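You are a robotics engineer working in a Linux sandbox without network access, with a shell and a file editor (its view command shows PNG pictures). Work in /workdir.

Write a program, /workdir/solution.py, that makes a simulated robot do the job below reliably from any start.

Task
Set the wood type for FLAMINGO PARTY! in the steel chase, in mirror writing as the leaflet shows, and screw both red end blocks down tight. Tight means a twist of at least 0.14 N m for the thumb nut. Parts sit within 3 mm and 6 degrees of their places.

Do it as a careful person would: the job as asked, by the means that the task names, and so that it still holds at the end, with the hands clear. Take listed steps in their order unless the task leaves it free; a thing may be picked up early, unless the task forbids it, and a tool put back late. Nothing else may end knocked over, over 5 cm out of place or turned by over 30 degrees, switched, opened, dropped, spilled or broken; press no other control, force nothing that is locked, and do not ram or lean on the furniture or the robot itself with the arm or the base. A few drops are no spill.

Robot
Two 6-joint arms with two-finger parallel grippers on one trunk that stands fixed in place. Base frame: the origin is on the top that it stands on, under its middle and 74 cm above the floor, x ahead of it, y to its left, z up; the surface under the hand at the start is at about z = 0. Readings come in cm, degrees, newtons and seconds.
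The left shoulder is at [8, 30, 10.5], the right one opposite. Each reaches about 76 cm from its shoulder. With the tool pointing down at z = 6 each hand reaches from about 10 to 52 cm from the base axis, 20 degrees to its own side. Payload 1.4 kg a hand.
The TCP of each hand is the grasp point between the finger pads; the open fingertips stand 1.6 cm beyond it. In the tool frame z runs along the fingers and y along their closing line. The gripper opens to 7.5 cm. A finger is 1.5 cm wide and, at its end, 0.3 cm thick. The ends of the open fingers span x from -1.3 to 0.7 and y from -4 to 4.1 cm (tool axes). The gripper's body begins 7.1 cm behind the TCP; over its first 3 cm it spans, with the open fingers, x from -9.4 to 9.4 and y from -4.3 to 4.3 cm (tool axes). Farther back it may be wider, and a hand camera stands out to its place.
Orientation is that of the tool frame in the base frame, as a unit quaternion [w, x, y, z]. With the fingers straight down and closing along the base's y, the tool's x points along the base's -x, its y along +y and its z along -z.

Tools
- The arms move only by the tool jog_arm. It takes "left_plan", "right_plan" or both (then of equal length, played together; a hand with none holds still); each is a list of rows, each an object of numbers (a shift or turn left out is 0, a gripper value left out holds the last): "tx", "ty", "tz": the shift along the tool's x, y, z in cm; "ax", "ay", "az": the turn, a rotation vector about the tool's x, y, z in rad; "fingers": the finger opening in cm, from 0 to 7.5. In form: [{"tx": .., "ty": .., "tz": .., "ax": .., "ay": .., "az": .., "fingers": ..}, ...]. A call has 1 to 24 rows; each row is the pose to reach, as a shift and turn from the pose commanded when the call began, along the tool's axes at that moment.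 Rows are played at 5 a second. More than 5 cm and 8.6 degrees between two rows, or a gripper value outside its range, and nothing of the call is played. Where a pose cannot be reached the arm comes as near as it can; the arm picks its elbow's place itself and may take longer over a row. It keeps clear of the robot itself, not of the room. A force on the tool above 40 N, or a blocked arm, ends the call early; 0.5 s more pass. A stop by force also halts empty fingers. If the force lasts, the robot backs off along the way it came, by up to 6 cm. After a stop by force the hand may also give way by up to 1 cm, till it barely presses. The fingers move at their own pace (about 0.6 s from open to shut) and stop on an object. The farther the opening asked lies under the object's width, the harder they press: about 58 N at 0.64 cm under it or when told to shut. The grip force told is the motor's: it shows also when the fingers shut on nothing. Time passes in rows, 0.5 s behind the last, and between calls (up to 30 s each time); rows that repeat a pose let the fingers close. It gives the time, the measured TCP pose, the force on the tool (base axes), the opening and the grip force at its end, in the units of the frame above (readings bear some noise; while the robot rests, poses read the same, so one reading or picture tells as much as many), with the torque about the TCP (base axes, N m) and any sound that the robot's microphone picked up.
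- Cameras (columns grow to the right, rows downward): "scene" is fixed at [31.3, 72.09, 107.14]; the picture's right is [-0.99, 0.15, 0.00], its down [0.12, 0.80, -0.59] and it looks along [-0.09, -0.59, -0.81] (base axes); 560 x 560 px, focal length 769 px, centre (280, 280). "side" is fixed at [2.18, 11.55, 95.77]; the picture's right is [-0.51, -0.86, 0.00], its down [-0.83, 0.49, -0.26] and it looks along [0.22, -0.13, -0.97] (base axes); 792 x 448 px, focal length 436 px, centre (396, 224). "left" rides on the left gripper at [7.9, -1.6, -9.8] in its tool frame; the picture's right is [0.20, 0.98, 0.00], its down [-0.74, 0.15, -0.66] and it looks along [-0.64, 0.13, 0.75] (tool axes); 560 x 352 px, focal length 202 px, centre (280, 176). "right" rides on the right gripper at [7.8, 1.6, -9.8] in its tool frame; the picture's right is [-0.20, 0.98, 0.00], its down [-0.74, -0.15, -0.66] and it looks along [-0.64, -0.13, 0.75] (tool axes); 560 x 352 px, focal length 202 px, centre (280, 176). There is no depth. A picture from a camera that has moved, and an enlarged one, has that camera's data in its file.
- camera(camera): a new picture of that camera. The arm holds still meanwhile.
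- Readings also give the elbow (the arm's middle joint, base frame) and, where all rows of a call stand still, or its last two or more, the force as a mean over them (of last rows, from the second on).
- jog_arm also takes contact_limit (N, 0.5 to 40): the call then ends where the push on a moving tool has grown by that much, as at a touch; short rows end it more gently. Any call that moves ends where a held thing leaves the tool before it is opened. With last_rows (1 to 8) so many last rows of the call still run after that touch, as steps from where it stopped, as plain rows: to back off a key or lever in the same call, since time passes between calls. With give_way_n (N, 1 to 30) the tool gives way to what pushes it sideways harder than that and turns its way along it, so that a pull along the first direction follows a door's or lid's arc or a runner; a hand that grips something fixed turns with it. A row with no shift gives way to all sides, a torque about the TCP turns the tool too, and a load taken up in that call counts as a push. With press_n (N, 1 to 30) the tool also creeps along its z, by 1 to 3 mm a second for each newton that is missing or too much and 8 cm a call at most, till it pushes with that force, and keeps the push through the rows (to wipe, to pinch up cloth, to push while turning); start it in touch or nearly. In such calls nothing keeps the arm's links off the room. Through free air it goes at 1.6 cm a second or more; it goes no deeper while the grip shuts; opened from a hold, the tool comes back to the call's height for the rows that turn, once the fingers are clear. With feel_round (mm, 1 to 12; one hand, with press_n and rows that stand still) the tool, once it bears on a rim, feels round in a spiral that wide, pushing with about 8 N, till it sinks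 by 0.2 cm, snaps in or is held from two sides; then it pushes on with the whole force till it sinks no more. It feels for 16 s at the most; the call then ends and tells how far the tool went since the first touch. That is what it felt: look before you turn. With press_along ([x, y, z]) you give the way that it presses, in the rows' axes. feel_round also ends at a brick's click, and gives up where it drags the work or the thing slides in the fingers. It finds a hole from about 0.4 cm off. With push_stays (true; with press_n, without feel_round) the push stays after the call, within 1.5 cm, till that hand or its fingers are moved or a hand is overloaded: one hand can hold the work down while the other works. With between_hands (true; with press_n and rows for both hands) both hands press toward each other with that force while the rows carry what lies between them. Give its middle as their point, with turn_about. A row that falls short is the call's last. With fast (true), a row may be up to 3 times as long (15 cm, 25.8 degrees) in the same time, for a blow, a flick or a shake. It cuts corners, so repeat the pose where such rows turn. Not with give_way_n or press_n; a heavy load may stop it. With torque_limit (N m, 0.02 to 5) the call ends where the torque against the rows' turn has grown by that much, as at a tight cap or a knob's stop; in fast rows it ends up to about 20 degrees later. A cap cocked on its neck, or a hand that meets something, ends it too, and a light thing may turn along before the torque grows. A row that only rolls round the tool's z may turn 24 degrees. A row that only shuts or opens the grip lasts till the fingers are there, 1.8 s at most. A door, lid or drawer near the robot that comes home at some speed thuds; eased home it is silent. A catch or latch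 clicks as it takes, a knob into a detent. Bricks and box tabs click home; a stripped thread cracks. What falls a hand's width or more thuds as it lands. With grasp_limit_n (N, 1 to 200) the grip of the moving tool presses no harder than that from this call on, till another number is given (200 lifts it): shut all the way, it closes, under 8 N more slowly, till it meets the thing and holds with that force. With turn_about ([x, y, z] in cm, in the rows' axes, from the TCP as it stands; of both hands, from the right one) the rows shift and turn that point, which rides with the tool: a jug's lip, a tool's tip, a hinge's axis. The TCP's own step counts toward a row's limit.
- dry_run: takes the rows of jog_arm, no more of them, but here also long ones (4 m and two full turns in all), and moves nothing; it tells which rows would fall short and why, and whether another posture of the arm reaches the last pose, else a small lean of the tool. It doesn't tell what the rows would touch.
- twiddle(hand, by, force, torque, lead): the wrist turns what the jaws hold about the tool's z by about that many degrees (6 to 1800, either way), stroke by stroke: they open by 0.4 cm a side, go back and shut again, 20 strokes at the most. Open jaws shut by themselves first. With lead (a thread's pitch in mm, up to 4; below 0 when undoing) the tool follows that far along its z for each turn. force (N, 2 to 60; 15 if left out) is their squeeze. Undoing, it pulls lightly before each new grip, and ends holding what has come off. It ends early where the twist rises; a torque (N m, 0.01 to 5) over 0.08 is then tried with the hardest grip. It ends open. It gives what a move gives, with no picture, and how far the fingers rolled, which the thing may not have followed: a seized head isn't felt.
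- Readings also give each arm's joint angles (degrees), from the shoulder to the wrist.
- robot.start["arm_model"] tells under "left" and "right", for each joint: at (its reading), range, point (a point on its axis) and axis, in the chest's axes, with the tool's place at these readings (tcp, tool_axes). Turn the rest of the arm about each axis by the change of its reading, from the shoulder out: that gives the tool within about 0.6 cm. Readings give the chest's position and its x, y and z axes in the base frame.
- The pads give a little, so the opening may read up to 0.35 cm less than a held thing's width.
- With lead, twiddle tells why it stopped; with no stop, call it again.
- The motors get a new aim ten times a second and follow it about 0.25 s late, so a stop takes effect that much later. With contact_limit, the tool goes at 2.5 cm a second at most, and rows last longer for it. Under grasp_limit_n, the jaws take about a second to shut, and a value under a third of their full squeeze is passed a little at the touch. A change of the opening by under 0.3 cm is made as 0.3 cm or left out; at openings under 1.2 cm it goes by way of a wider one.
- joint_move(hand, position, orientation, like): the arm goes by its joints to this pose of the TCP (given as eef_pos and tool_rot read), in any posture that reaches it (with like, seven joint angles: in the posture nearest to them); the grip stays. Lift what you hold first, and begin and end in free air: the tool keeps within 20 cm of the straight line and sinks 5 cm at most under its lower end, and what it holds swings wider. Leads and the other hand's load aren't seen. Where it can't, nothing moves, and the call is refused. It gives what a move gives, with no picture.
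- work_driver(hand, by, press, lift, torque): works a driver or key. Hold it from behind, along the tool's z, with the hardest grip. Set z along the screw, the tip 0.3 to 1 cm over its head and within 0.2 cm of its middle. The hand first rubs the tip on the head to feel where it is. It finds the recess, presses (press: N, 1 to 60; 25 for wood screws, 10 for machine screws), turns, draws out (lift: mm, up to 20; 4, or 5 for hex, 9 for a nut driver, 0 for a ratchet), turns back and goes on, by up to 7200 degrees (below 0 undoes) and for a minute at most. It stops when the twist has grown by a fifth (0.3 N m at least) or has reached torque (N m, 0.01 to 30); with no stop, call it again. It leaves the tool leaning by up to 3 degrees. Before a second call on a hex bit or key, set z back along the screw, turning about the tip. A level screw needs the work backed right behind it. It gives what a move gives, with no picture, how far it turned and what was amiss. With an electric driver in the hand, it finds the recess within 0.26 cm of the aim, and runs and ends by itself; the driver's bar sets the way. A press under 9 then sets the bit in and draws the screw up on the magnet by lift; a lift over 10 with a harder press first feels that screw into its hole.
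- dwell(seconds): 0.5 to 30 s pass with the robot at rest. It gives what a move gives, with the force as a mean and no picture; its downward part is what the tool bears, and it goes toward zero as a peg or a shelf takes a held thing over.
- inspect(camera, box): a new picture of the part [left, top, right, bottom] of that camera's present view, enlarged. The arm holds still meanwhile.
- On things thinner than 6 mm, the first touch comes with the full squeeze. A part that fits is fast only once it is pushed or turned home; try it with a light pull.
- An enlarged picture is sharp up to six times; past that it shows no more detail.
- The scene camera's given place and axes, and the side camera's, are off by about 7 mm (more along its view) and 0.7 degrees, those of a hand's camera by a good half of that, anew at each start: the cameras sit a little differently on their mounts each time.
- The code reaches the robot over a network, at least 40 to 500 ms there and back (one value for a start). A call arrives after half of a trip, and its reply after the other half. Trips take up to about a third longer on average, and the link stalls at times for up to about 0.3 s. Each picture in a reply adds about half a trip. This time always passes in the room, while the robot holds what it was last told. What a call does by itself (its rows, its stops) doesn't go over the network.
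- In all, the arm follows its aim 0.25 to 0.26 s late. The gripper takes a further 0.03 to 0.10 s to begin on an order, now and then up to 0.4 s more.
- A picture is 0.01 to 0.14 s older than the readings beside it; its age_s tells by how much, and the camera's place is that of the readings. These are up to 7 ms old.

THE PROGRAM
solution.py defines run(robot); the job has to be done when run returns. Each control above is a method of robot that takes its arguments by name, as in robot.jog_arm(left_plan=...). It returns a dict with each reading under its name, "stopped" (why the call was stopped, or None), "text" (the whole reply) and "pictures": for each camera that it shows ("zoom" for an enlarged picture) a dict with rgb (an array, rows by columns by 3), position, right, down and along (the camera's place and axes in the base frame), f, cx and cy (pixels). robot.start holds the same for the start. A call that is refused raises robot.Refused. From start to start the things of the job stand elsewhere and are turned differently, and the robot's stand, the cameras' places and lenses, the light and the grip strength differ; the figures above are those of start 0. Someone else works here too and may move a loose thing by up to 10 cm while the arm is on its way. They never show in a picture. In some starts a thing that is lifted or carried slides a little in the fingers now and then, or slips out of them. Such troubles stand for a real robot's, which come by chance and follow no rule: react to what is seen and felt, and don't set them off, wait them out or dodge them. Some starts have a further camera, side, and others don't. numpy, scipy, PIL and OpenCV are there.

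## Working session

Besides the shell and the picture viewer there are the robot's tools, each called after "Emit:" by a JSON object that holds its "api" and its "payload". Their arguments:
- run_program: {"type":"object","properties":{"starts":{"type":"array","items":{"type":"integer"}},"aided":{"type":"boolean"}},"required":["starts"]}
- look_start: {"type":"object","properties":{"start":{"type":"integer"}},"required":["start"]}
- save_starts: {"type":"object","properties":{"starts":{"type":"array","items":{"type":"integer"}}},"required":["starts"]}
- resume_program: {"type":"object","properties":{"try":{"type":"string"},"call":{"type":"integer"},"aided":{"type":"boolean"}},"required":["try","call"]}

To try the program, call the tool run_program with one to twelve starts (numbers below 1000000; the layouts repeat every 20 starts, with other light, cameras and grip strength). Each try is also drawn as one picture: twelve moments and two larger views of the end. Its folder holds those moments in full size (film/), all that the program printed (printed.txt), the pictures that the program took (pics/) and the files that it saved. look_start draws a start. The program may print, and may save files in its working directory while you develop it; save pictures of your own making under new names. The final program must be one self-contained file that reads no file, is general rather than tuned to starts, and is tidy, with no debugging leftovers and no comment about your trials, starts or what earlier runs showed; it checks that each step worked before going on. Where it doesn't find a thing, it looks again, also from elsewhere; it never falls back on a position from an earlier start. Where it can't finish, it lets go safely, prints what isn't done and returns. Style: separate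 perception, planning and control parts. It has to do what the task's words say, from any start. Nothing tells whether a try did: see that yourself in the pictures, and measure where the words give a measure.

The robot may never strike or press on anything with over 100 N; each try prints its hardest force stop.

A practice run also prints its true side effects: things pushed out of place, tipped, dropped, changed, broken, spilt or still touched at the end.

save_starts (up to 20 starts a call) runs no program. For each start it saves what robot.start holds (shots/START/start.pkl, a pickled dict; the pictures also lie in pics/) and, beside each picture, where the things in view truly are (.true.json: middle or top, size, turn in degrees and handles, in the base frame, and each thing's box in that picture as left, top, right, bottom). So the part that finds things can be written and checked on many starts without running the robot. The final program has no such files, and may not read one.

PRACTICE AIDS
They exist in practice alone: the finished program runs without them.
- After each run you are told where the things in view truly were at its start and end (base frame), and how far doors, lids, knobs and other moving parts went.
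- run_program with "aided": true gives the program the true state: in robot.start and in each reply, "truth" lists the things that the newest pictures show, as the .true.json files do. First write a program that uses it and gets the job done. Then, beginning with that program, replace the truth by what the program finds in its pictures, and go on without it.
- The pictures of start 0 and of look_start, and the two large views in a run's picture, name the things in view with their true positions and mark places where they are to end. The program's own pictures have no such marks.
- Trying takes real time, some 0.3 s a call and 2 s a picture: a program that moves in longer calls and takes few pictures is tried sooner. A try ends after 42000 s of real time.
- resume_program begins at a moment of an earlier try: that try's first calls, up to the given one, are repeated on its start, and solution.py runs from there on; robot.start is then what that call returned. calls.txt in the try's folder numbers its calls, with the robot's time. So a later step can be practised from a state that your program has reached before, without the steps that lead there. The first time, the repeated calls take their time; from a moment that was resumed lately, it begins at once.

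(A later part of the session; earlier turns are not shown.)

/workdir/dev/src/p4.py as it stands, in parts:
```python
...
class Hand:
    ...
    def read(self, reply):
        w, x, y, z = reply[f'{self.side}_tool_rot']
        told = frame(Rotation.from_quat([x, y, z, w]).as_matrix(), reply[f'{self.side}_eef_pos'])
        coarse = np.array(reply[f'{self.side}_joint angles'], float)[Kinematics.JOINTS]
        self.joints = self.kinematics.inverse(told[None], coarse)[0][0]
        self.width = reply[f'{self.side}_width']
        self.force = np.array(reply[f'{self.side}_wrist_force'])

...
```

```bash
cd /workdir/dev; cat > summ.py <<'E'
# short summary of a run's trace: troubles, and the seat measurements
import sys,re,glob
for pat in sys.argv[1:]:
  for d in sorted(glob.glob(f'/workdir/runs/{pat}*')):
    L=open(d+'/trace.txt').read().split('\n'); out=[]
    for l in L:
        n=l.split(' ')[0]
        if 'RAISED' in l or 'REFUSED' in l: out.append(n+' '+re.sub(r'.*(RAISED|REFUSED) ','',l)[:110].replace('Interrupted','I').replace('the ',''))
        elif 'put_aside' in l: out.append(n+' aside')
        elif ' report  felt' in l: out.append(n+' felt z'+l.split()[6])
        elif ' slide_in' in l and 'False' in l: out.append(n+' slide-fail')
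        elif ' thread_on' in l and 'False' in l: out.append(n+' thread-fail')
        elif ' find ' in l or ' look_at' in l and int(n[1:])>50:
            if 'look_at' in l: out.append('@')
        elif '  ! ' in l and 'dry_run' not in l and 'torque' not in l and 'None {}' not in l: out.append(n+' '+l.split('!')[1][:100])
        elif ' install ' in l: out.append('['+l.split()[3][:4]+']')
    print(d.split('/')[-1],' '.join(out),'\n')
E
python summ.py 013; grep -h "report  seated" ../runs/013_*/trace.txt | awk '{$1="";$2="";$3="";$4=""; print}' | sed 's/-> None//; s/\(0\.[0-9][0-9]\)[0-9]*/\1/g; s/  */ /g' | tr '\n' '|'
```

```text
013_start1 [F] [L] [A] #125 slide-fail [M] #148 I('I needs another grasp') #163 slide-fail [I] [N] [G] #249 slide-fail #256 slide-fail #263 slide-fail #270 slide-fail #277 slide-fail #286 aside [O] [flam] #361 slide-fail #369 slide-fail #376 slide-fail [P] [A] [R] [T] [Y] #486  [-2.70 2.55 0.42 y0.0 t0.0] -> (G(right c2.3 d1 o4.0 [5.31 -16.88 2.79 y-92.7 t0.1]) < #493  [-2.70 2.55 0.42 y0.0 t0.0] -> None #517 aside #518  [-2.70 2.55 0.42 y0.0 t0.0] -> (G(right c1.4 d1 o4.0 [4.02 -7.96 2.83 y60.0 t10.0]) < #526  [-2.70 2.55 0.42 y0.0 t0.0] -> None #541  [-2.70 2.55 0.42 y0.0 t0.0] -> None #561 slide-fail #574 aside [ball] [end] [end] [thum] #802 aside #819  jog_arm None {'the left tool went since the first touch': [-0.11, 0.0, -0.03]} #819 felt z1.97 #832  jog_arm None {'the left tool went since the first touch': [-0.11, 0.01, -0.02]} #832 felt z1.97 [thum] 

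013_start18 [F] #75 slide-fail [L] [A] #133 slide-fail #140 slide-fail #147 slide-fail #158 slide-fail #167 slide-fail #176 aside #191 slide-fail #199 slide-fail #206 slide-fail #213 slide-fail #220 slide-fail #229 aside #247 slide-fail #256 slide-fail #267 slide-fail #278 slide-fail #285 slide-fail #294 aside [M] #327 I("I isn't where it was") #347 aside #352 I('I needs another grasp') #359 I('I needs another grasp') #379 aside #403 aside [I] [N] [G] [O] #532 aside #548 slide-fail [flam] [P] #604 slide-fail #611 slide-fail #618 slide-fail [A] #652 slide-fail #659 slide-fail #666 slide-fail #673 slide-fail #682 slide-fail #691 aside [R] [T] #752 slide-fail #759 slide-fail #766 slide-fail [Y] #784  [-2.70 2.55 0.42 y0.0 t0.0] -> (G(right c2.1 d1 o4.0 [4.49 -16.27 2.80 y90.0 t0.2]) < #792  [-2.70 2.55 0.42 y0.0 t0.0] -> None #804  [-2.70 2.55 0.42 y0.0 t0.0] -> None [ball] [end] #879 aside [end] #929 aside #951 aside #978 I("thumb nut isn't on its stud") @ @ @ @ @ @ @ @ @ @ @ @ @ @ @ @ @ @ @ @ #1044 GiveUp("thumb nut can't be found") 

013_start3 [F] [L] [A] [M] #141 I("I isn't where it was") @ @ #169 aside [I] [N] [G] [O] [flam] [P] #328  jog_arm None {'right hand out of reach, approached as far as the arm can': "row 3 (row 3: the arm w #328 I('right arm was stopped: right hand out of reach, approached as far as arm can') #371 aside #386 slide-fail [A] #421 slide-fail [R] [T] [Y] #489  [-2.70 2.55 0.42 y0.0 t0.0] -> (G(right c2.0 d1 o4.0 [4.50 -16.42 2.83 y90.3 t10.0]) < #499  [-2.70 2.55 0.42 y0.0 t0.0] -> None #511  [-2.70 2.55 0.42 y0.0 t0.0] -> None #518 I("balloon isn't where it was") @ #536 slide-fail [ball] [end] [end] #636 aside #661 aside #681  jog_arm None {'the left tool went since the first touch': [0.22, 0.09, -0.38]} #681 felt z1.65 [thum] [thum] 

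013_start7 #56 slide-fail #69 aside #87 slide-fail #94 slide-fail #101 slide-fail #114 aside #134 slide-fail #143 slide-fail #156 aside #174 slide-fail #181 slide-fail #188 slide-fail [F] #222 slide-fail #229 slide-fail #237 slide-fail [L] #296 aside [A] #330 slide-fail #337 slide-fail #344 slide-fail [M] #363 I('I needs another grasp') #368 I("I isn't where it was") #385 aside #409 slide-fail #419 slide-fail #426 slide-fail #433 slide-fail #441 slide-fail #450 aside #455 I('I needs another grasp') #477 aside #483 I('I needs another grasp') #506 aside #513 I("I isn't where it was") #526 GiveUp("I didn't go into its place") 

 F [-0.01 -0.11 0.09] 2.29 0.85 | L [-0. -0.02 0.03] 1.51 0.58 | A [-0.06 -0.11 0.07] 4.11 0.78 | M [-0.06 0.04 0.06] 1.45 0.61 | I [-0.03 0.14 0.12] 0.44 0.88 | N [-0.03 0.24 0.05] 0.73 0.43 | G [-0.05 -0.22 0.1 ] 3.29 0.51 | O [-0.06 -0.01 0.05] 1.29 0.48 | flamingo [0.03 0.16 0.12] 1.24 0.74 | P [-0.08 0.1 0.07] 1.12 0.85 | A [-0.06 0.06 0.1 ] 1.47 0.83 | R [-0.06 0.06 0.09] 1.32 0.83 | T [ 0. -0.05 0.04] 2.39 0.46 | Y [-0.05 0.21 0.17] 1.20 0.82 | ! [ 0.03 -0.01 0. ] 4.16 0.51 | balloon [-0.08 0.02 0.13] 0.62 0.88 | end block [-0.06 0.13 0.04] 2.01 0.82 | end block [-0.05 0.2 0.07] 0.37 0.82 | thumb nut [-0.01 0.01 -0.08] 1.31 0.36 | thumb nut [ 0.02 0.01 -0.08] 1.21 0.39 | F [ 0.05 0.1 -0.07] 2.24 0.88 | L [0.1 0.3 0.23] 1.20 0.79 | A [-0.08 0.04 0.06] 1.69 0.82 | M [-0.12 0.05 -0.04] 2.14 0.62 | I [-0.02 0.04 -0. ] 3.86 0.36 | N [0.06 0.08 0. ] 0.94 0.53 | G [-0.02 -0.21 0.09] 2.23 0.52 | O [-0.07 -0.1 0.08] 1.54 0.85 | flamingo [0.03 0.06 0.06] 0.60 0.81 | P [ 0.04 -0.06 -0.04] 0.45 0.86 | A [-0.04 -0.1 -0. ] 3.87 0.67 | R [-0.03 -0.13 0.01] 2.65 0.64 | T [-0.04 -0.12 0.01] 2.47 0.57 | Y [-0.1 0.08 0.11] 1.74 0.69 | ! [-0.03 -0.11 -0.04] 2.16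 0.70 | balloon [-0.12 0.11 0.13] 2.58 0.85 | end block [-0.05 -0.1 0.09] 3.07 0.53 | end block [-0.07 -0.06 -0.01] 0.34 0.50 | F [-0.09 -0.1 0.06] 3.02 0.85 | L [-0.05 -0.03 -0.02] 2.11 0.64 | A [-0.08 0.11 0.13] 2.22 0.83 | M [-0.09 -0. -0. ] 2.54 0.67 | I [-0.08 0.22 0.16] 1.56 0.80 | N [-0.04 0.05 -0. ] 0.16 0.43 | G [-0.08 -0.15 0.08] 3.49 0.52 | O [-0.11 -0.14 0.07] 1.75 0.86 | flamingo [-0. 0.12 0.04] 1.28 0.74 | P [-0.06 0.12 0.08] 1.82 0.84 | A [ 0. -0.04 -0.05] 3.56 0.66 | R [-0.06 0.03 0.06] 1.31 0.80 | T [0.03 0.18 0.02] 2.44 0.61 | Y [ 0.07 -0.02 -0.09] 0.51 0.70 | ! [-0.02 -0.17 -0.03] 4.31 0.53 | balloon [-0.07 0.06 0.12] 2.21 0.86 | end block [-0.04 0.07 -0.06] 1.60 0.82 | end block [0.03 0.16 0.05] 1.46 0.80 | thumb nut [-0.02 0.01 -0.08] 1.52 0.33 | thumb nut [ 0.03 0.01 -0.1 ] 1.14 0.36 | F [ 0.01 -0.14 -0.06] 3.29 0.88 | L [ 0.09 -0.06 0.06] 3.45 0.86 | A [-0.04 0.02 -0.01] 3.20 0.77 | M [-0.01 0.04 -0.06] 1.88 0.70 |
```

View /workdir/runs/013_start1/film.png

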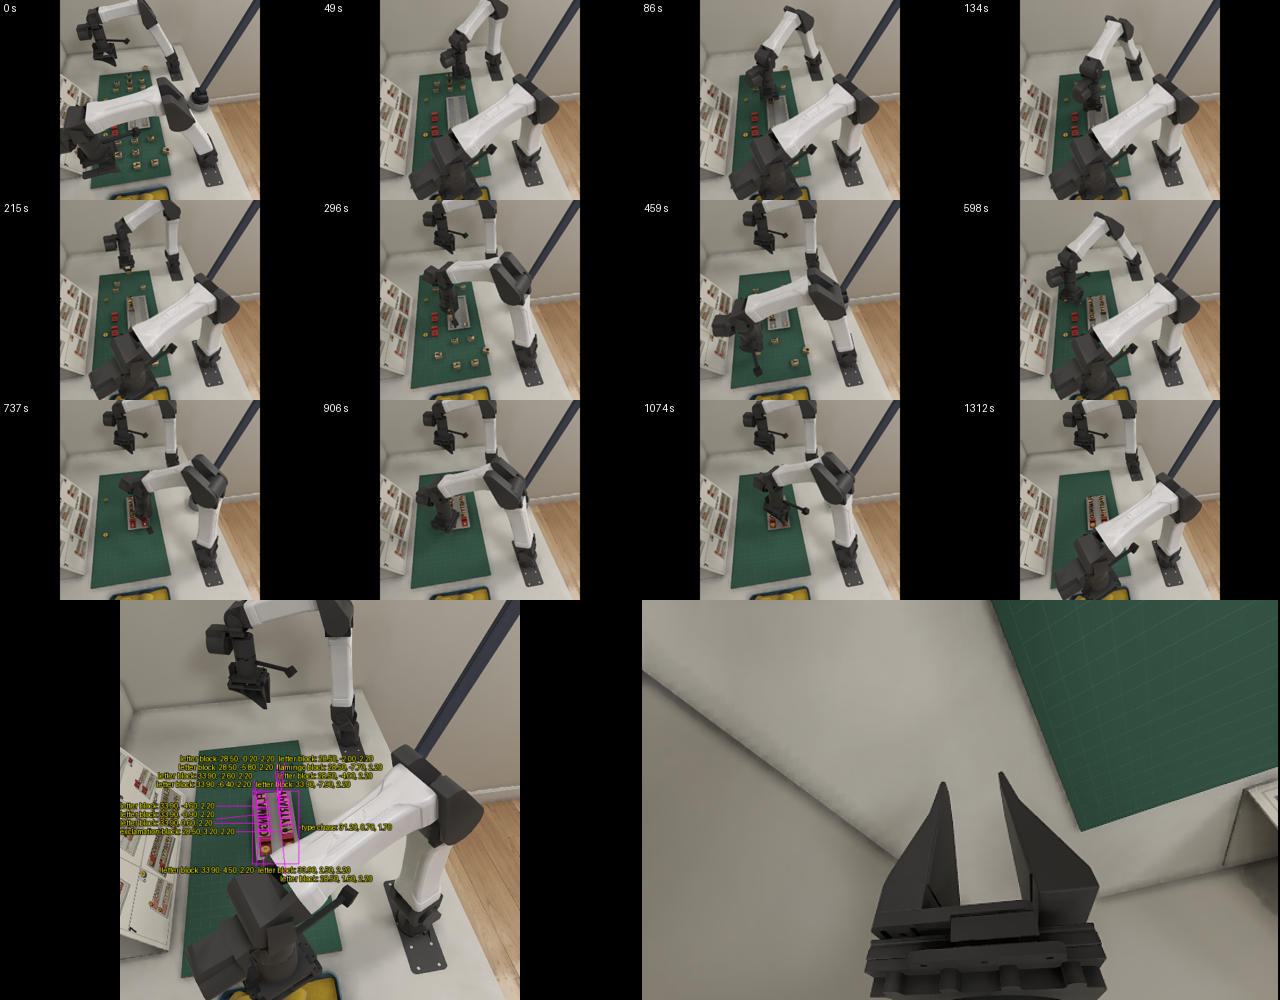

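```bash
cd /workdir/dev; ls; wc -l src/*; cat src/p0.py
```

```text
base0.py
blocks.pkl
build.sh
cal.pkl
e0.py
e1.py
e2.py
e3.py
ed.py
fake.py
glyphs.pkl
harness.py
lib.py
mont.py
replay.py
src
src_bak1
summ.py
t1.py
t10.py
t11.py
t12.py
t13.py
t14.py
t15.py
t16.py
t17.py
t18.py
t19.py
t2.py
t20.py
t21.py
t3.py
t4.py
t5.py
t6.py
t7.py
t8.py
t9.py
txt.py
views.pkl
vis0.py
  356 src/p0.py
  560 src/p1.py
  157 src/p2.py
  261 src/p3.py
  265 src/p4.py
  100 src/p5.py
  288 src/p6.py
 1987 total
"""Sets FLAMINGO PARTY! in mirror writing in the steel chase and locks both rows up.

Lengths are in cm, angles in degrees unless a name says otherwise, and a pose is a 4x4 matrix.
The world frame is that of the cutting mat (origin in the middle of its top, axes as the robot's),
because the mat's grid tells each camera exactly where it is.

Parts of this file: geometry, the things of the job, perception, arm models, planning, control
and the job itself.
"""
from dataclasses import dataclass, field, replace
from functools import cached_property
from itertools import islice

import cv2
import numpy as np
from scipy.spatial.transform import Rotation

# ======================================================================================
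# Geometry
# ======================================================================================

X, Y, Z = np.eye(3)


def frame(rotation=None, position=(0, 0, 0)):
    pose = np.eye(4)
    if rotation is not None:
        pose[:3, :3] = rotation
    pose[:3, 3] = position
    return pose


def shift(x=0.0, y=0.0, z=0.0):
    return frame(position=(x, y, z))


def exp6(step):
    """The pose for a shift (cm) followed in the list by a rotation vector (rad)."""
    return frame(Rotation.from_rotvec(step[3:]).as_matrix(), step[:3])


def log6(pose):
    return np.r_[pose[:3, 3], Rotation.from_matrix(pose[:3, :3]).as_rotvec()]


def turn(axis, degrees, about=(0, 0, 0)):
    rotation = Rotation.from_rotvec(np.radians(degrees) * np.asarray(axis, float)).as_matrix()
    return frame(rotation, about - rotation @ about)


def flat(x, y, z=0.0, yaw=0.0):
    return shift(x, y, z) @ turn(Z, yaw)


def inv(pose):
    return frame(pose[:3, :3].T, -pose[:3, :3].T @ pose[:3, 3])


def apply(pose, points):
    return np.asarray(points, float) @ pose[:3, :3].T + pose[:3, 3]


def skew(v):
    return np.array([[0, -v[2], v[1]], [v[2], 0, -v[0]], [-v[1], v[0], 0]])


def adjoint(pose):
    rotation = pose[:3, :3]
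    return np.block([[rotation, skew(pose[:3, 3]) @ rotation], [np.zeros((3, 3)), rotation]])


def yaw_of(pose):
    return np.degrees(np.arctan2(pose[1, 0] - pose[0, 1], pose[0, 0] + pose[1, 1]))


def tilt_of(pose):
    return np.degrees(np.arccos(np.clip(pose[2, 2], -1, 1)))


def angle_between(a, b):
    return np.degrees(np.linalg.norm(log6(inv(a) @ b)[3:]))


def distance(a, b):
    return np.linalg.norm(a[:3, 3] - b[:3, 3])


def wrap(degrees):
    return (degrees + 180) % 360 - 180


def unit(v):
    return v / np.maximum(np.linalg.norm(v, axis=-1, keepdims=True), 1e-9)


def ramp(value, zero, one):
    return np.clip((value - zero) / (one - zero), 0, 1)


def spread(cm, degrees):
    """Six standard deviations of a pose; each argument is one number or three."""
    return np.r_[np.broadcast_to(cm, 3), np.radians(np.broadcast_to(degrees, 3))]


# ======================================================================================
# The things of the job
# ======================================================================================

MAT_HALF = np.array([15.0, 33.0])
MAT_THICKNESS = 0.6
GRID_PITCH = 2
WORK_AREA = np.array([[-27.0, -52.0], [16.8, 37.0]])   # mat and table, short of leaflet and tray

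CHASE_HALF = np.array([5.0, 10.37])
CHASE_TOP = 1.27
CHASE_FLOOR = 0.42
ROW_X = (2.7, -2.7)
ROW_START = -9.41
STUD_Y, STUD_TOP = 8.31, 2.28

TYPE_LENGTH, TYPE_BODY, TYPE_HEIGHT = 2.6, 2.0, 2.29
END_PLATE, END_HEIGHT, END_FRONT, END_STEP, END_BACK = 0.9, 1.9, -3.4, -2.1, 1.1
NUT_RADIUS, NUT_HEIGHT = 0.96, 1.02
NUT_START = 1.75        # how low a nut sinks on its stud before the thread takes it

# The rows as the leaflet shows them from above, the far one first, each from its closed end on.
ROWS = (('F', 'L', 'A', 'M', 'I', 'N', 'G', 'O'),
        ('flamingo', 'P', 'A', 'R', 'T', 'Y', '!', 'balloon'))

# Width of each block, and the outlines of its raised face in 0.1 mm (x: up the letter, y: left).
TYPE_FACES = {
    'F': (1.58, '104,-62 104,62 72,62 72,-30 5,-30 5,59 -27,59 -27,-30 -104,-30 -104,-62'),
    'L': (1.60, '104,-63 104,-30 -71,-30 -71,62 -104,62 -104,-63'),
    'A': (2.00, '104,20 -104,81 -104,50 -51,34 -51,-34 -104,-50 -104,-81 104,-20'
                ' | 68,0 -18,-24 -18,24'),
    'M': (2.07, '104,86 -104,86 -104,56 60,56 -104,12 -104,-12 60,-56 -104,-56 -104,-86 104,-86'
                ' 104,-41 -50,0 104,41'),
    'I': (1.21, '104,17 -104,17 -104,-17 104,-17'),
    'N': (1.81, '104,74 -104,74 -104,33 55,-42 -104,-42 -104,-74 104,-74 104,-32 -55,43 104,43'),
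    'G': (1.99, '104,25 92,54 70,72 56,76 45,46 62,34 73,14 70,-20 51,-40 32,-46 -21,-47 -51,-36'
                ' -67,-19 -72,-4 -71,25 -56,51 -25,51 -25,11 6,11 6,82 -64,83 -88,58 -97,38'
                ' -102,9 -101,-16 -91,-41 -68,-64 -44,-74 -10,-80 20,-80 53,-74 77,-60 99,-30'
                ' 104,-10'),
    'O': (2.02, '104,12 94,43 74,65 40,79 0,84 -40,79 -74,65 -94,43 -104,12 -104,-12 -94,-43'
                ' -74,-65 -40,-79 0,-84 40,-79 74,-65 94,-43 104,-12'
                ' | 73,10 63,30 44,44 16,51 -16,51 -44,44 -63,30 -73,10 -73,-10 -63,-30 -44,-44'
                ' -16,-51 16,-51 44,-44 63,-30 73,-10'),
    'P': (1.73, '96,43 79,61 55,70 26,71 -3,63 -16,52 -29,29 -30,-36 -104,-36 -104,-69 104,-69'
                ' 104,16 | 66,26 71,12 71,-36 4,-36 3,11 11,26 25,35 53,34'),
    'R': (1.90, '92,50 79,62 63,69 26,69 0,58 -11,46 -17,33 -104,76 -104,40 -25,-1 -25,-45'
                ' -104,-45 -104,-78 104,-78 104,13 101,33'
                ' | 64,29 72,11 71,-45 9,-45 9,11 14,24 23,31 45,36'),
    'T': (1.79, '104,72 71,72 71,17 -104,17 -104,-17 71,-17 71,-72 104,-72'),
    'Y': (1.89, '104,77 -16,17 -104,17 -104,-17 -16,-17 104,-77 104,-42 20,0 104,42'),
    '!': (1.21, '-66,15 -104,15 -104,-15 -66,-15 | 104,15 -40,12 -40,-12 104,-15'),
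    'flamingo': (2.05, '109,41 101,60 90,67 77,65 86,54 81,35 66,35 44,50 23,52 8,42 -9,35 -28,12'
                       ' -109,12 -109,1 -31,1 -31,-7 -109,-9 -109,-22 -31,-22 -18,-46 -19,-67'
                       ' 4,-53 16,-42 30,-11 32,8 28,32 40,31 52,22 67,16 101,17 109,26'),
    'balloon': (1.66, '114,-9 113,11 102,32 81,47 58,53 30,50 15,44 -1,31 -13,9 -35,16 -55,13'
                      ' -77,-5 -94,-3 -106,7 -112,6 -106,-3 -86,-14 -73,-11 -47,9 -36,9 -14,-1'
                      ' -6,-24 6,-38 16,-45 40,-53 65,-52 86,-44 104,-29'),
}
SAME_UPSIDE_DOWN = ('I', 'N', 'O')


@dataclass(eq=False)
class Prism:
    outlines: list
    bottom: float
    top: float
    is_mark: bool = False   # a raised face or a hole, as against the body

    @cached_property
    def corners(self):
        """All corners of the bottom, and those of the top."""
        plan = np.vstack(self.outlines)
        return np.array([np.c_[plan, np.full(len(plan), z)] for z in (self.bottom, self.top)])

    @cached_property
    def spans(self):
        """Which of the corners belong to each outline."""
        ends = np.cumsum([len(outline) for outline in self.outlines])
        return [slice(end - len(outline), end) for end, outline in zip(ends, self.outlines)]


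@dataclass(eq=False)
class Shape:
    """A kind of part. Its frame lies in its underside, with x across the row."""
    name: str
    body: str               # colour classes
    mark: str
    prisms: list

    @cached_property
    def corners(self):
        return np.vstack([corners for prism in self.prisms for corners in prism.corners])

    @cached_property
    def low(self):
        return self.corners.min(0)

    @cached_property
    def high(self):
        return self.corners.max(0)

    @cached_property
    def middle(self):
        return (self.low + self.high) / 2

    @cached_property
    def radius(self):
        return np.linalg.norm(self.high - self.low) / 2

    @property
    def width(self):
        return self.high[1] - self.low[1]

    @cached_property
    def when_seated(self):
        """What shows of it in a row: the walls hide its foot, and a stud fills its hole."""
        sunk = 0 if self is NUT else CHASE_TOP - CHASE_FLOOR
        return replace(self, prisms=[replace(prism, bottom=max(prism.bottom, sunk))
                                     for prism in self.prisms if prism.top > prism.bottom])

    @cached_property
    def edges(self):
        """Points along all edges, and the edges' directions there."""
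        lines = []
        for prism in self.prisms:
            for corners in prism.corners[:1 + (prism.top > prism.bottom)]:
                for span in prism.spans:
                    lines += zip(corners[span], np.roll(corners[span], 1, 0))
            if prism.corners.shape[1] == 4 and not prism.is_mark:
                lines += zip(*prism.corners)
        return along_lines(lines, 0.12)


def along_lines(lines, step):
    points, directions = [], []
    for a, b in lines:
        count = max(1, round(np.linalg.norm(b - a) / step))
        points.append(a + np.outer((np.arange(count) + 0.5) / count, b - a))
        directions.append(np.tile(unit(b - a), (count, 1)))
    return np.vstack(points), np.vstack(directions)


def rectangle(half_x, y0, y1):
    return np.array([[-half_x, y0], [half_x, y0], [half_x, y1], [-half_x, y1]])


def circle(radius, corners=32):
    angles = np.arange(corners) * 2 * np.pi / corners
    return radius * np.c_[np.cos(angles), np.sin(angles)]


def type_block(name, width, face):
    outlines = [np.array([pair.split(',') for pair in text.split()], float) / 100
                for text in face.split('|')]
    return Shape(name, 'wood', 'ink', [
        Prism([rectangle(TYPE_LENGTH / 2, -width / 2, width / 2)], 0, TYPE_BODY),
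        Prism(outlines, TYPE_BODY, TYPE_HEIGHT, is_mark=True)])


TYPE = {name: type_block(name, *face) for name, face in TYPE_FACES.items()}
END_BLOCK = Shape('end block', 'red', 'hole', [
    Prism([rectangle(TYPE_LENGTH / 2, END_STEP, END_BACK)], 0, END_PLATE),
    Prism([circle(0.35, 20)], END_PLATE, END_PLATE, is_mark=True),
    Prism([rectangle(TYPE_LENGTH / 2, END_FRONT, END_STEP)], 0, END_HEIGHT)])
NUT = Shape('thumb nut', 'brass', 'hole', [Prism([circle(NUT_RADIUS)], 0, NUT_HEIGHT)])
STUD = Shape('stud', 'brass', 'brass', [Prism([circle(0.33, 8)], 0, STUD_TOP - CHASE_FLOOR)])
SHAPES_BY_COLOUR = {'wood': list(TYPE.values()), 'red': [END_BLOCK], 'brass': [NUT]}
LOOKALIKES = (TYPE['I'], TYPE['!'])
GOOD_FIT = 0.72


@dataclass(eq=False)
class Part:
    shape: Shape
    pose: np.ndarray
    quality: float = 1.0    # how well the picture bore it out, up to 1
    evidence: float = 0.0   # area of the picture that it explains (cm2)
    certain: bool = True    # whether it was seen well enough to rule other kinds out

    @property
    def centre(self):
        return apply(self.pose, self.shape.middle)

    def may_be(self, shape):
        alike = not self.certain and shape in LOOKALIKES and self.shape in LOOKALIKES
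        return self.quality > GOOD_FIT and (self.shape is shape or alike)


@dataclass
class Bench:
    """What is known to lie where."""
    chase: np.ndarray = None
    loose: list = field(default_factory=list)
    seated: list = field(default_factory=list)    # (shape, pose in the chase's frame)

    def fixed(self):
        """The studs and the seated parts."""
        studs = [(STUD, shift(x, STUD_Y, CHASE_FLOOR)) for x in ROW_X if self.chase is not None]
        return [Part(shape, self.chase @ pose) for shape, pose in studs + self.seated]

    def parts(self):
        return self.loose + self.fixed()

    def wanted(self, shape):
        """How many parts of this kind are still outside the chase."""
        stock = 2 if shape in (END_BLOCK, NUT) else sum(row.count(shape.name) for row in ROWS)
        return stock - sum(kind is shape for kind, _ in self.seated)

    def of_kind(self, shape):
        return [part for part in self.loose if part.may_be(shape)]

    def is_doubtful(self, part):
        twins = sum(other.shape is part.shape for other in self.loose)
        return not part.certain or twins > self.wanted(part.shape)

    def note(self, part):
        """Takes in a part that was seen, in place of what was thought to be there."""
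        self.loose = [old for old in self.loose if np.linalg.norm(old.centre - part.centre) > 1.1]
        self.loose.append(part)

    def forget(self, part):
        self.loose = [other for other in self.loose if other is not part]

    def row_end(self, x):
        """Where the type of the row at that x ends, in the chase's frame."""
        ends = [pose[1, 3] + shape.width / 2 for shape, pose in self.seated
                if abs(pose[0, 3] - x) < 1 and shape.body == 'wood']
        return ends[-1] if ends else ROW_START

    def floor(self, points):
        """The height of table, mat or chase under each point."""
        heights = np.where((np.abs(points[..., :2]) > MAT_HALF).any(-1), -MAT_THICKNESS, 0.0)
        if self.chase is None:
            return heights
        local = np.abs(apply(inv(self.chase), points))
        in_row = (np.abs(local[..., 0] - ROW_X[0]) < 1.45) & (local[..., 1] < -ROW_START + 0.1)
        on_chase = (local[..., :2] < CHASE_HALF).all(-1)
        return np.where(on_chase, np.where(in_row, CHASE_FLOOR, CHASE_TOP), heights)

    def rest(self, shape, point, attitude):
        """The pose of a part that rests at a point, and how far the truth may differ from it."""
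        centred = shift(point[0], point[1]) @ attitude @ shift(*-shape.middle)
        corners = apply(centred, shape.corners)
        floors = self.floor(corners)
        lifts = floors - corners[:, 2]
        upward = np.abs(attitude[2, :3]) > 0.7
        level = np.abs(attitude[2, :3]).max() > 0.9999
        firm = level and (np.ptp(floors) == 0 or np.median(floors) == floors.max() == 0)
        sink, tilt = (0.02, 0.3) if firm else (0.25, 10)
        return shift(z=lifts.max()) @ centred, spread(np.where(upward, sink, 1), np.where(upward, 20, tilt))
```

```bash
cd /workdir/dev; cat src/p6.py
```

```text
# ======================================================================================
# The job
# ======================================================================================

NUT_TORQUE = 0.2        # N m; well over the 0.14 that count as tight
RETRY_OFFSETS = ((0, 0), (0, 0.12), (0.12, 0), (-0.12, 0), (0, -0.1))   # across and along the row


@dataclass
class Load:
    """A part in a hand."""
    hand: Hand
    shape: Shape
    hold: np.ndarray    # its pose in the tool
    span: float

    @property
    def pose(self):
        return self.hand.pose @ self.hold

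    def tool_for(self, pose):
        return pose @ inv(self.hold)

    def above(self, pose):
        return lifted(self.tool_for(pose), self.shape, self.hold)


class Job:
    def __init__(self, robot):
        pictures = robot.start['pictures']
        mat = find_mat(pictures.values())
        if mat is None:
            mat = find_mat(robot.camera(camera=name)['pictures'][name] for name in pictures)
        if mat is None:
            raise GiveUp("the cutting mat isn't to be seen")
        hands = {side: Hand(robot, side, inv(mat)) for side in SIDES}
        self.bench = Bench()
        self.planner = Planner(self.bench, {side: hand.model for side, hand in hands.items()})
        self.arms = Arms(hands, self.planner)
        self.eyes = Eyes(robot, hands, inv(mat))
        self.scout = Scout(self.arms, self.eyes, self.planner, self.bench)
        self.load = None
        self.last_seen = None   # where the part in question was last

    def run(self):
        self.scout.get_bearings()
        for shape, seat in seats_in_order():
            self.install(shape, seat)
        self.arms.park()

    def install(self, shape, seat):
        self.last_seen = None
        for _ in range(10):
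            try:
                if self.load is not None:
                    self.put_aside(seat)
                self.fetch(shape, seat)
                if self.bring_to_seat(seat):
                    return
            except Interrupted as reason:
                self.report('interrupted', reason)
                self.recover()
        raise GiveUp(f"the {shape.name} didn't go into its place")

    def report(self, *a):
        pass

    def recover(self):
        """Brings the busy hand up into free air, and notices if it has lost its part."""
        load = self.load
        if load is not None and not load.hand.has(load.span):
            self.last_seen, self.load = load.pose[:3, 3], None
        if self.arms.busy_side is not None:
            self.arms.hands[self.arms.busy_side].rise()

    # ---- fetching ----

    def choose_grasp(self, shape, seat):
        options = [(grasp.cost + 2 * (part.shape is not shape) + (not part.certain), grasp, part)
                   for part in self.bench.of_kind(shape)
                   for grasp in self.planner.grasps(part, seat, self.arms.busy_side)]
        for _, grasp, part in sorted(options, key=lambda option: option[0])[:25]:
            if self.arms.use(grasp.side).can_reach(grasp.hover, grasp.tool):
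                return grasp, part
        raise Interrupted(f'no hand can take the {shape.name}')

    def approach(self, shape, seat):
        """Takes a hand over a part of that kind. Gives the grasp, and the part as seen from there."""
        self.scout.find(shape, self.last_seen)
        grasp, part = self.choose_grasp(shape, seat)
        hand = self.arms.use(grasp.side)
        hand.rise()
        hand.travel(grasp.hover, fingers=max(grasp.opening, 4.5))
        self.last_seen = part.centre
        self.scout.survey(hand.side, but=part)
        seen = identify(self.eyes.closeup(part.centre, shape.radius + 0.8, 60), self.bench, part)
        self.bench.forget(part)
        if seen.quality > GOOD_FIT:
            self.bench.note(seen)
        if seen.quality <= GOOD_FIT or seen.shape is not shape:
            raise Interrupted(f"the {shape.name} isn't where it was")
        for option in self.planner.grasps(seen, seat, hand.side):
            if (option.side == hand.side and option.cost < grasp.cost + 2
                    and distance(option.tool, grasp.tool) < 2 and angle_between(option.tool, grasp.tool) < 15):
                return option, seen
        raise Interrupted(f'the {shape.name} needs another grasp')

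    def fetch(self, shape, seat):
        grasp, part = self.approach(shape, seat)
        hand = self.arms.hands[grasp.side]
        top = apply(part.pose, shape.corners)[:, 2].max()
        above = shift(z=top + 0.6 - apply(grasp.tool, Z * FINGER_REACH)[2]) @ grasp.tool
        hand.glide((above, 3), fingers=grasp.opening)
        hand.settle(above, 0.25, tries=2)
        hand.glide((grasp.tool, 3))
        if distance(hand.pose, grasp.tool) > 0.6 or not hand.settle(grasp.tool, 0.12) and distance(hand.pose, grasp.tool) > 0.3:
            raise Interrupted(f"the fingers didn't get round the {shape.name}")
        hold = squared(inv(hand.pose) @ part.pose, shape)
        hand.grip(0)
        if not hand.has(grasp.span):
            hand.grip(grasp.opening)
            raise Interrupted(f"the fingers didn't shut on the {shape.name}")
        self.bench.forget(part)
        self.load = Load(hand, shape, hold, grasp.span)
        hand.glide((shift(z=1) @ hand.pose, 2), (grasp.hover, 2))

    def carry_over(self, pose):
        """Takes the load over a pose, and looks how it lies in the fingers by then."""
        load = self.load
        load.hand.travel(load.above(pose))
        self.inspect_load()

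    def inspect_load(self):
        load = self.load
        self.scout.look(load.hand.side)
        if not load.hand.has(load.span):
            raise Interrupted(f'the {load.shape.name} has slipped out')
        closeup = self.eyes.closeup(apply(load.pose, load.shape.middle), load.shape.radius + 0.3, 80)
        part = fit_held(closeup, load.hand.pose, load.shape, load.hold)
        if part.quality > 0.45:
            load.hold = inv(load.hand.pose) @ part.pose

    def let_go(self, gap):
        hand = self.load.hand
        hand.relax()
        hand.grip(self.load.span + 2 * gap)
        self.last_seen, self.load = self.load.pose[:3, 3], None
        hand.rise()

    def put_aside(self, seat):
        """Leaves the load on the mat, where it can be taken in a better way."""
        load = self.load
        places = self.planner.stopovers(load.hand.side, load.shape, load.hold, seat, load.pose[:3, 3])
        pose = next((pose for pose in islice(places, 40)
                     if load.hand.can_reach(load.above(pose), load.tool_for(pose))), None)
        if pose is None:
            raise GiveUp(f'there is no place to put the {load.shape.name} down')
        self.carry_over(pose)
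        tool = load.tool_for(pose)
        load.hand.glide((shift(z=0.7) @ tool, 3), (shift(z=-0.25) @ tool, 3))
        self.let_go(0.7)
        self.bench.note(Part(load.shape, pose))

    # ---- seating ----

    def bring_to_seat(self, seat):
        """Seats the load and checks that. False where it has to be taken anew first."""
        load = self.load
        hand, shape = load.hand, load.shape
        insert = {NUT: self.start_nut, END_BLOCK: self.thread_on}.get(shape, self.slide_in)
        for aside in RETRY_OFFSETS:
            goal = self.planner.goal(hand.side, shape, load.hold, seat)
            if goal is None or not hand.can_reach(load.above(goal), load.tool_for(goal)):
                return False
            place = inv(self.bench.chase) @ goal
            self.carry_over(goal)
            goal = self.bench.chase @ place
            if not self.planner.suits(shape, load.hold, seat, goal):
                return False
            if insert(self.nudged(goal, *aside)):
                break
            hand.rise()
        else:
            return False
        self.let_go(0.45)
        if shape is NUT:
            self.tighten(hand, place)
        self.check_seat(hand, shape, place)
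        return True

    def nudged(self, pose, x=0.0, y=0.0, z=0.0):
        """A pose shifted along the chase's axes."""
        return frame(position=self.bench.chase[:3, :3] @ (x, y, z)) @ pose

    def is_down(self, goal):
        return self.load.pose[2, 3] < goal[2, 3] + 0.3

    def slide_in(self, goal):
        """Dips one edge of a block into its row, finds the wall with it, and packs the block."""
        load, hand, chase = self.load, self.load.hand, self.bench.chase
        x, y, _ = apply(inv(chase), goal[:3, 3])
        unpacked = max(self.bench.row_end(x) + load.shape.width / 2 - y, 0)
        entry = self.nudged(goal, y=unpacked + ENTRY_GAP)
        edge = self.nudged(entry, x=-TYPE_LENGTH / 2)[:3, 3]
        tilted = self.nudged(load.tool_for(turn(chase[:3, 1], -ENTRY_TILT, edge) @ entry), z=CHASE_TOP - CHASE_FLOOR)
        above = self.nudged(tilted, 0.32, 0, 0.5)
        hand.glide((self.nudged(above, z=1.0), 3), (above, 2))
        hand.settle(above, 0.15)
        hand.glide((self.nudged(tilted, 0.32, 0, -0.6), 3), (self.nudged(tilted, -0.4, 0, -0.7), 3),
                   (self.nudged(load.tool_for(entry), -0.1, 0, -0.2), 4))
        if not self.is_down(goal):
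            return False
        hand.glide((self.nudged(load.tool_for(goal), 0, -0.45, -0.15), 5))
        return True

    def onto_stud(self, goal, caught_under):
        """Lowers the load's hole onto the stud's tip, feeling round for it where it isn't met."""
        load, hand = self.load, self.load.hand
        above = shift(z=STUD_TOP + 0.4 - goal[2, 3]) @ load.tool_for(goal)
        hand.glide((above, 3))
        hand.settle(above, 0.12)
        hand.glide((shift(z=-0.6) @ above, 3), (shift(z=-1.3) @ above, 3))
        self.report('lowered', load.pose, goal)
        if load.pose[2, 3] > caught_under:
            hand.feel_for_stud()
            self.report('felt', load.pose, goal)
        return load.pose[2, 3] < caught_under

    def thread_on(self, goal):
        """Puts an end block over its stud, and rocks it down into its row."""
        load, hand = self.load, self.load.hand
        if not self.onto_stud(self.nudged(goal, y=0.05), STUD_TOP - 0.55):
            return False
        for angle in (2.5, 6):
            hand.press_down(5, *[(turn(Z, share * angle, goal[:3, 3]) @ hand.pose, rows)
                                 for share, rows in ((0, 4), (1, 4), (-1, 8), (0, 4))])
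            self.report('rocked', load.pose, goal)
            if self.is_down(goal):
                return True
        return False

    def start_nut(self, goal):
        return self.onto_stud(goal, NUT_START + 0.2)

    def tighten(self, hand, place):
        """Screws the nut that sits on its stud down, till two strokes in a row meet the torque."""
        height, stops = NUT_START, 0
        for count in range(40):
            if count % 4 == 0 or stops:
                nut = self.see_seated(hand, NUT, shift(z=height - place[2, 3]) @ place)
                self.report('nut', nut, stops)
                if nut.quality < 0.3 or nut.pose[2, 3] > NUT_START + 0.25:
                    raise Interrupted("the thumb nut isn't on its stud")
                height = nut.pose[2, 3]
                if stops >= 2 and height < place[2, 3] + 0.2:
                    return
                tips = np.r_[apply(self.bench.chase, place[:3, 3])[:2], max(height + 0.3, 1.72)]
                stroke = self.planner.stroke(tips)
                if stroke is None:
                    raise GiveUp('no hand can turn a thumb nut')
            side, first, last = stroke
            hand, tool = self.arms.use(side), reaching(tips, first)
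            hand.travel(shift(z=1.2) @ tool, fingers=NUT_OPENING)
            hand.glide((tool, 3))
            hand.settle(tool, 0.15)
            hand.grip(0)
            if hand.has(2 * NUT_RADIUS):
                turned, met = hand.twist(40 if stops else first - last, NUT_TORQUE)
                self.report('twist', side, first, last, turned, met, hand.width, hand.pose)
                stops = stops + 1 if met else 0
            hand.grip(NUT_OPENING)
            hand.rise(tool[2, 3] + 1.2)
        raise GiveUp("a thumb nut doesn't come tight")

    def see_seated(self, hand, shape, place):
        self.scout.look(hand.side)
        pose = self.bench.chase @ place
        return fit_seated(self.eyes.closeup(apply(pose, shape.middle), shape.radius + 0.4, 70), shape, pose)

    def check_seat(self, hand, shape, place):
        part = self.see_seated(hand, shape, place)
        off = apply(inv(self.bench.chase), part.pose[:3, 3]) - place[:3, 3]
        self.report('seated', shape, off, tilt_of(part.pose), part.quality)
        self.bench.seated.append((shape, shift(y=max(off[1], 0)) @ place))


def run(robot):
    Job(robot).run()
```

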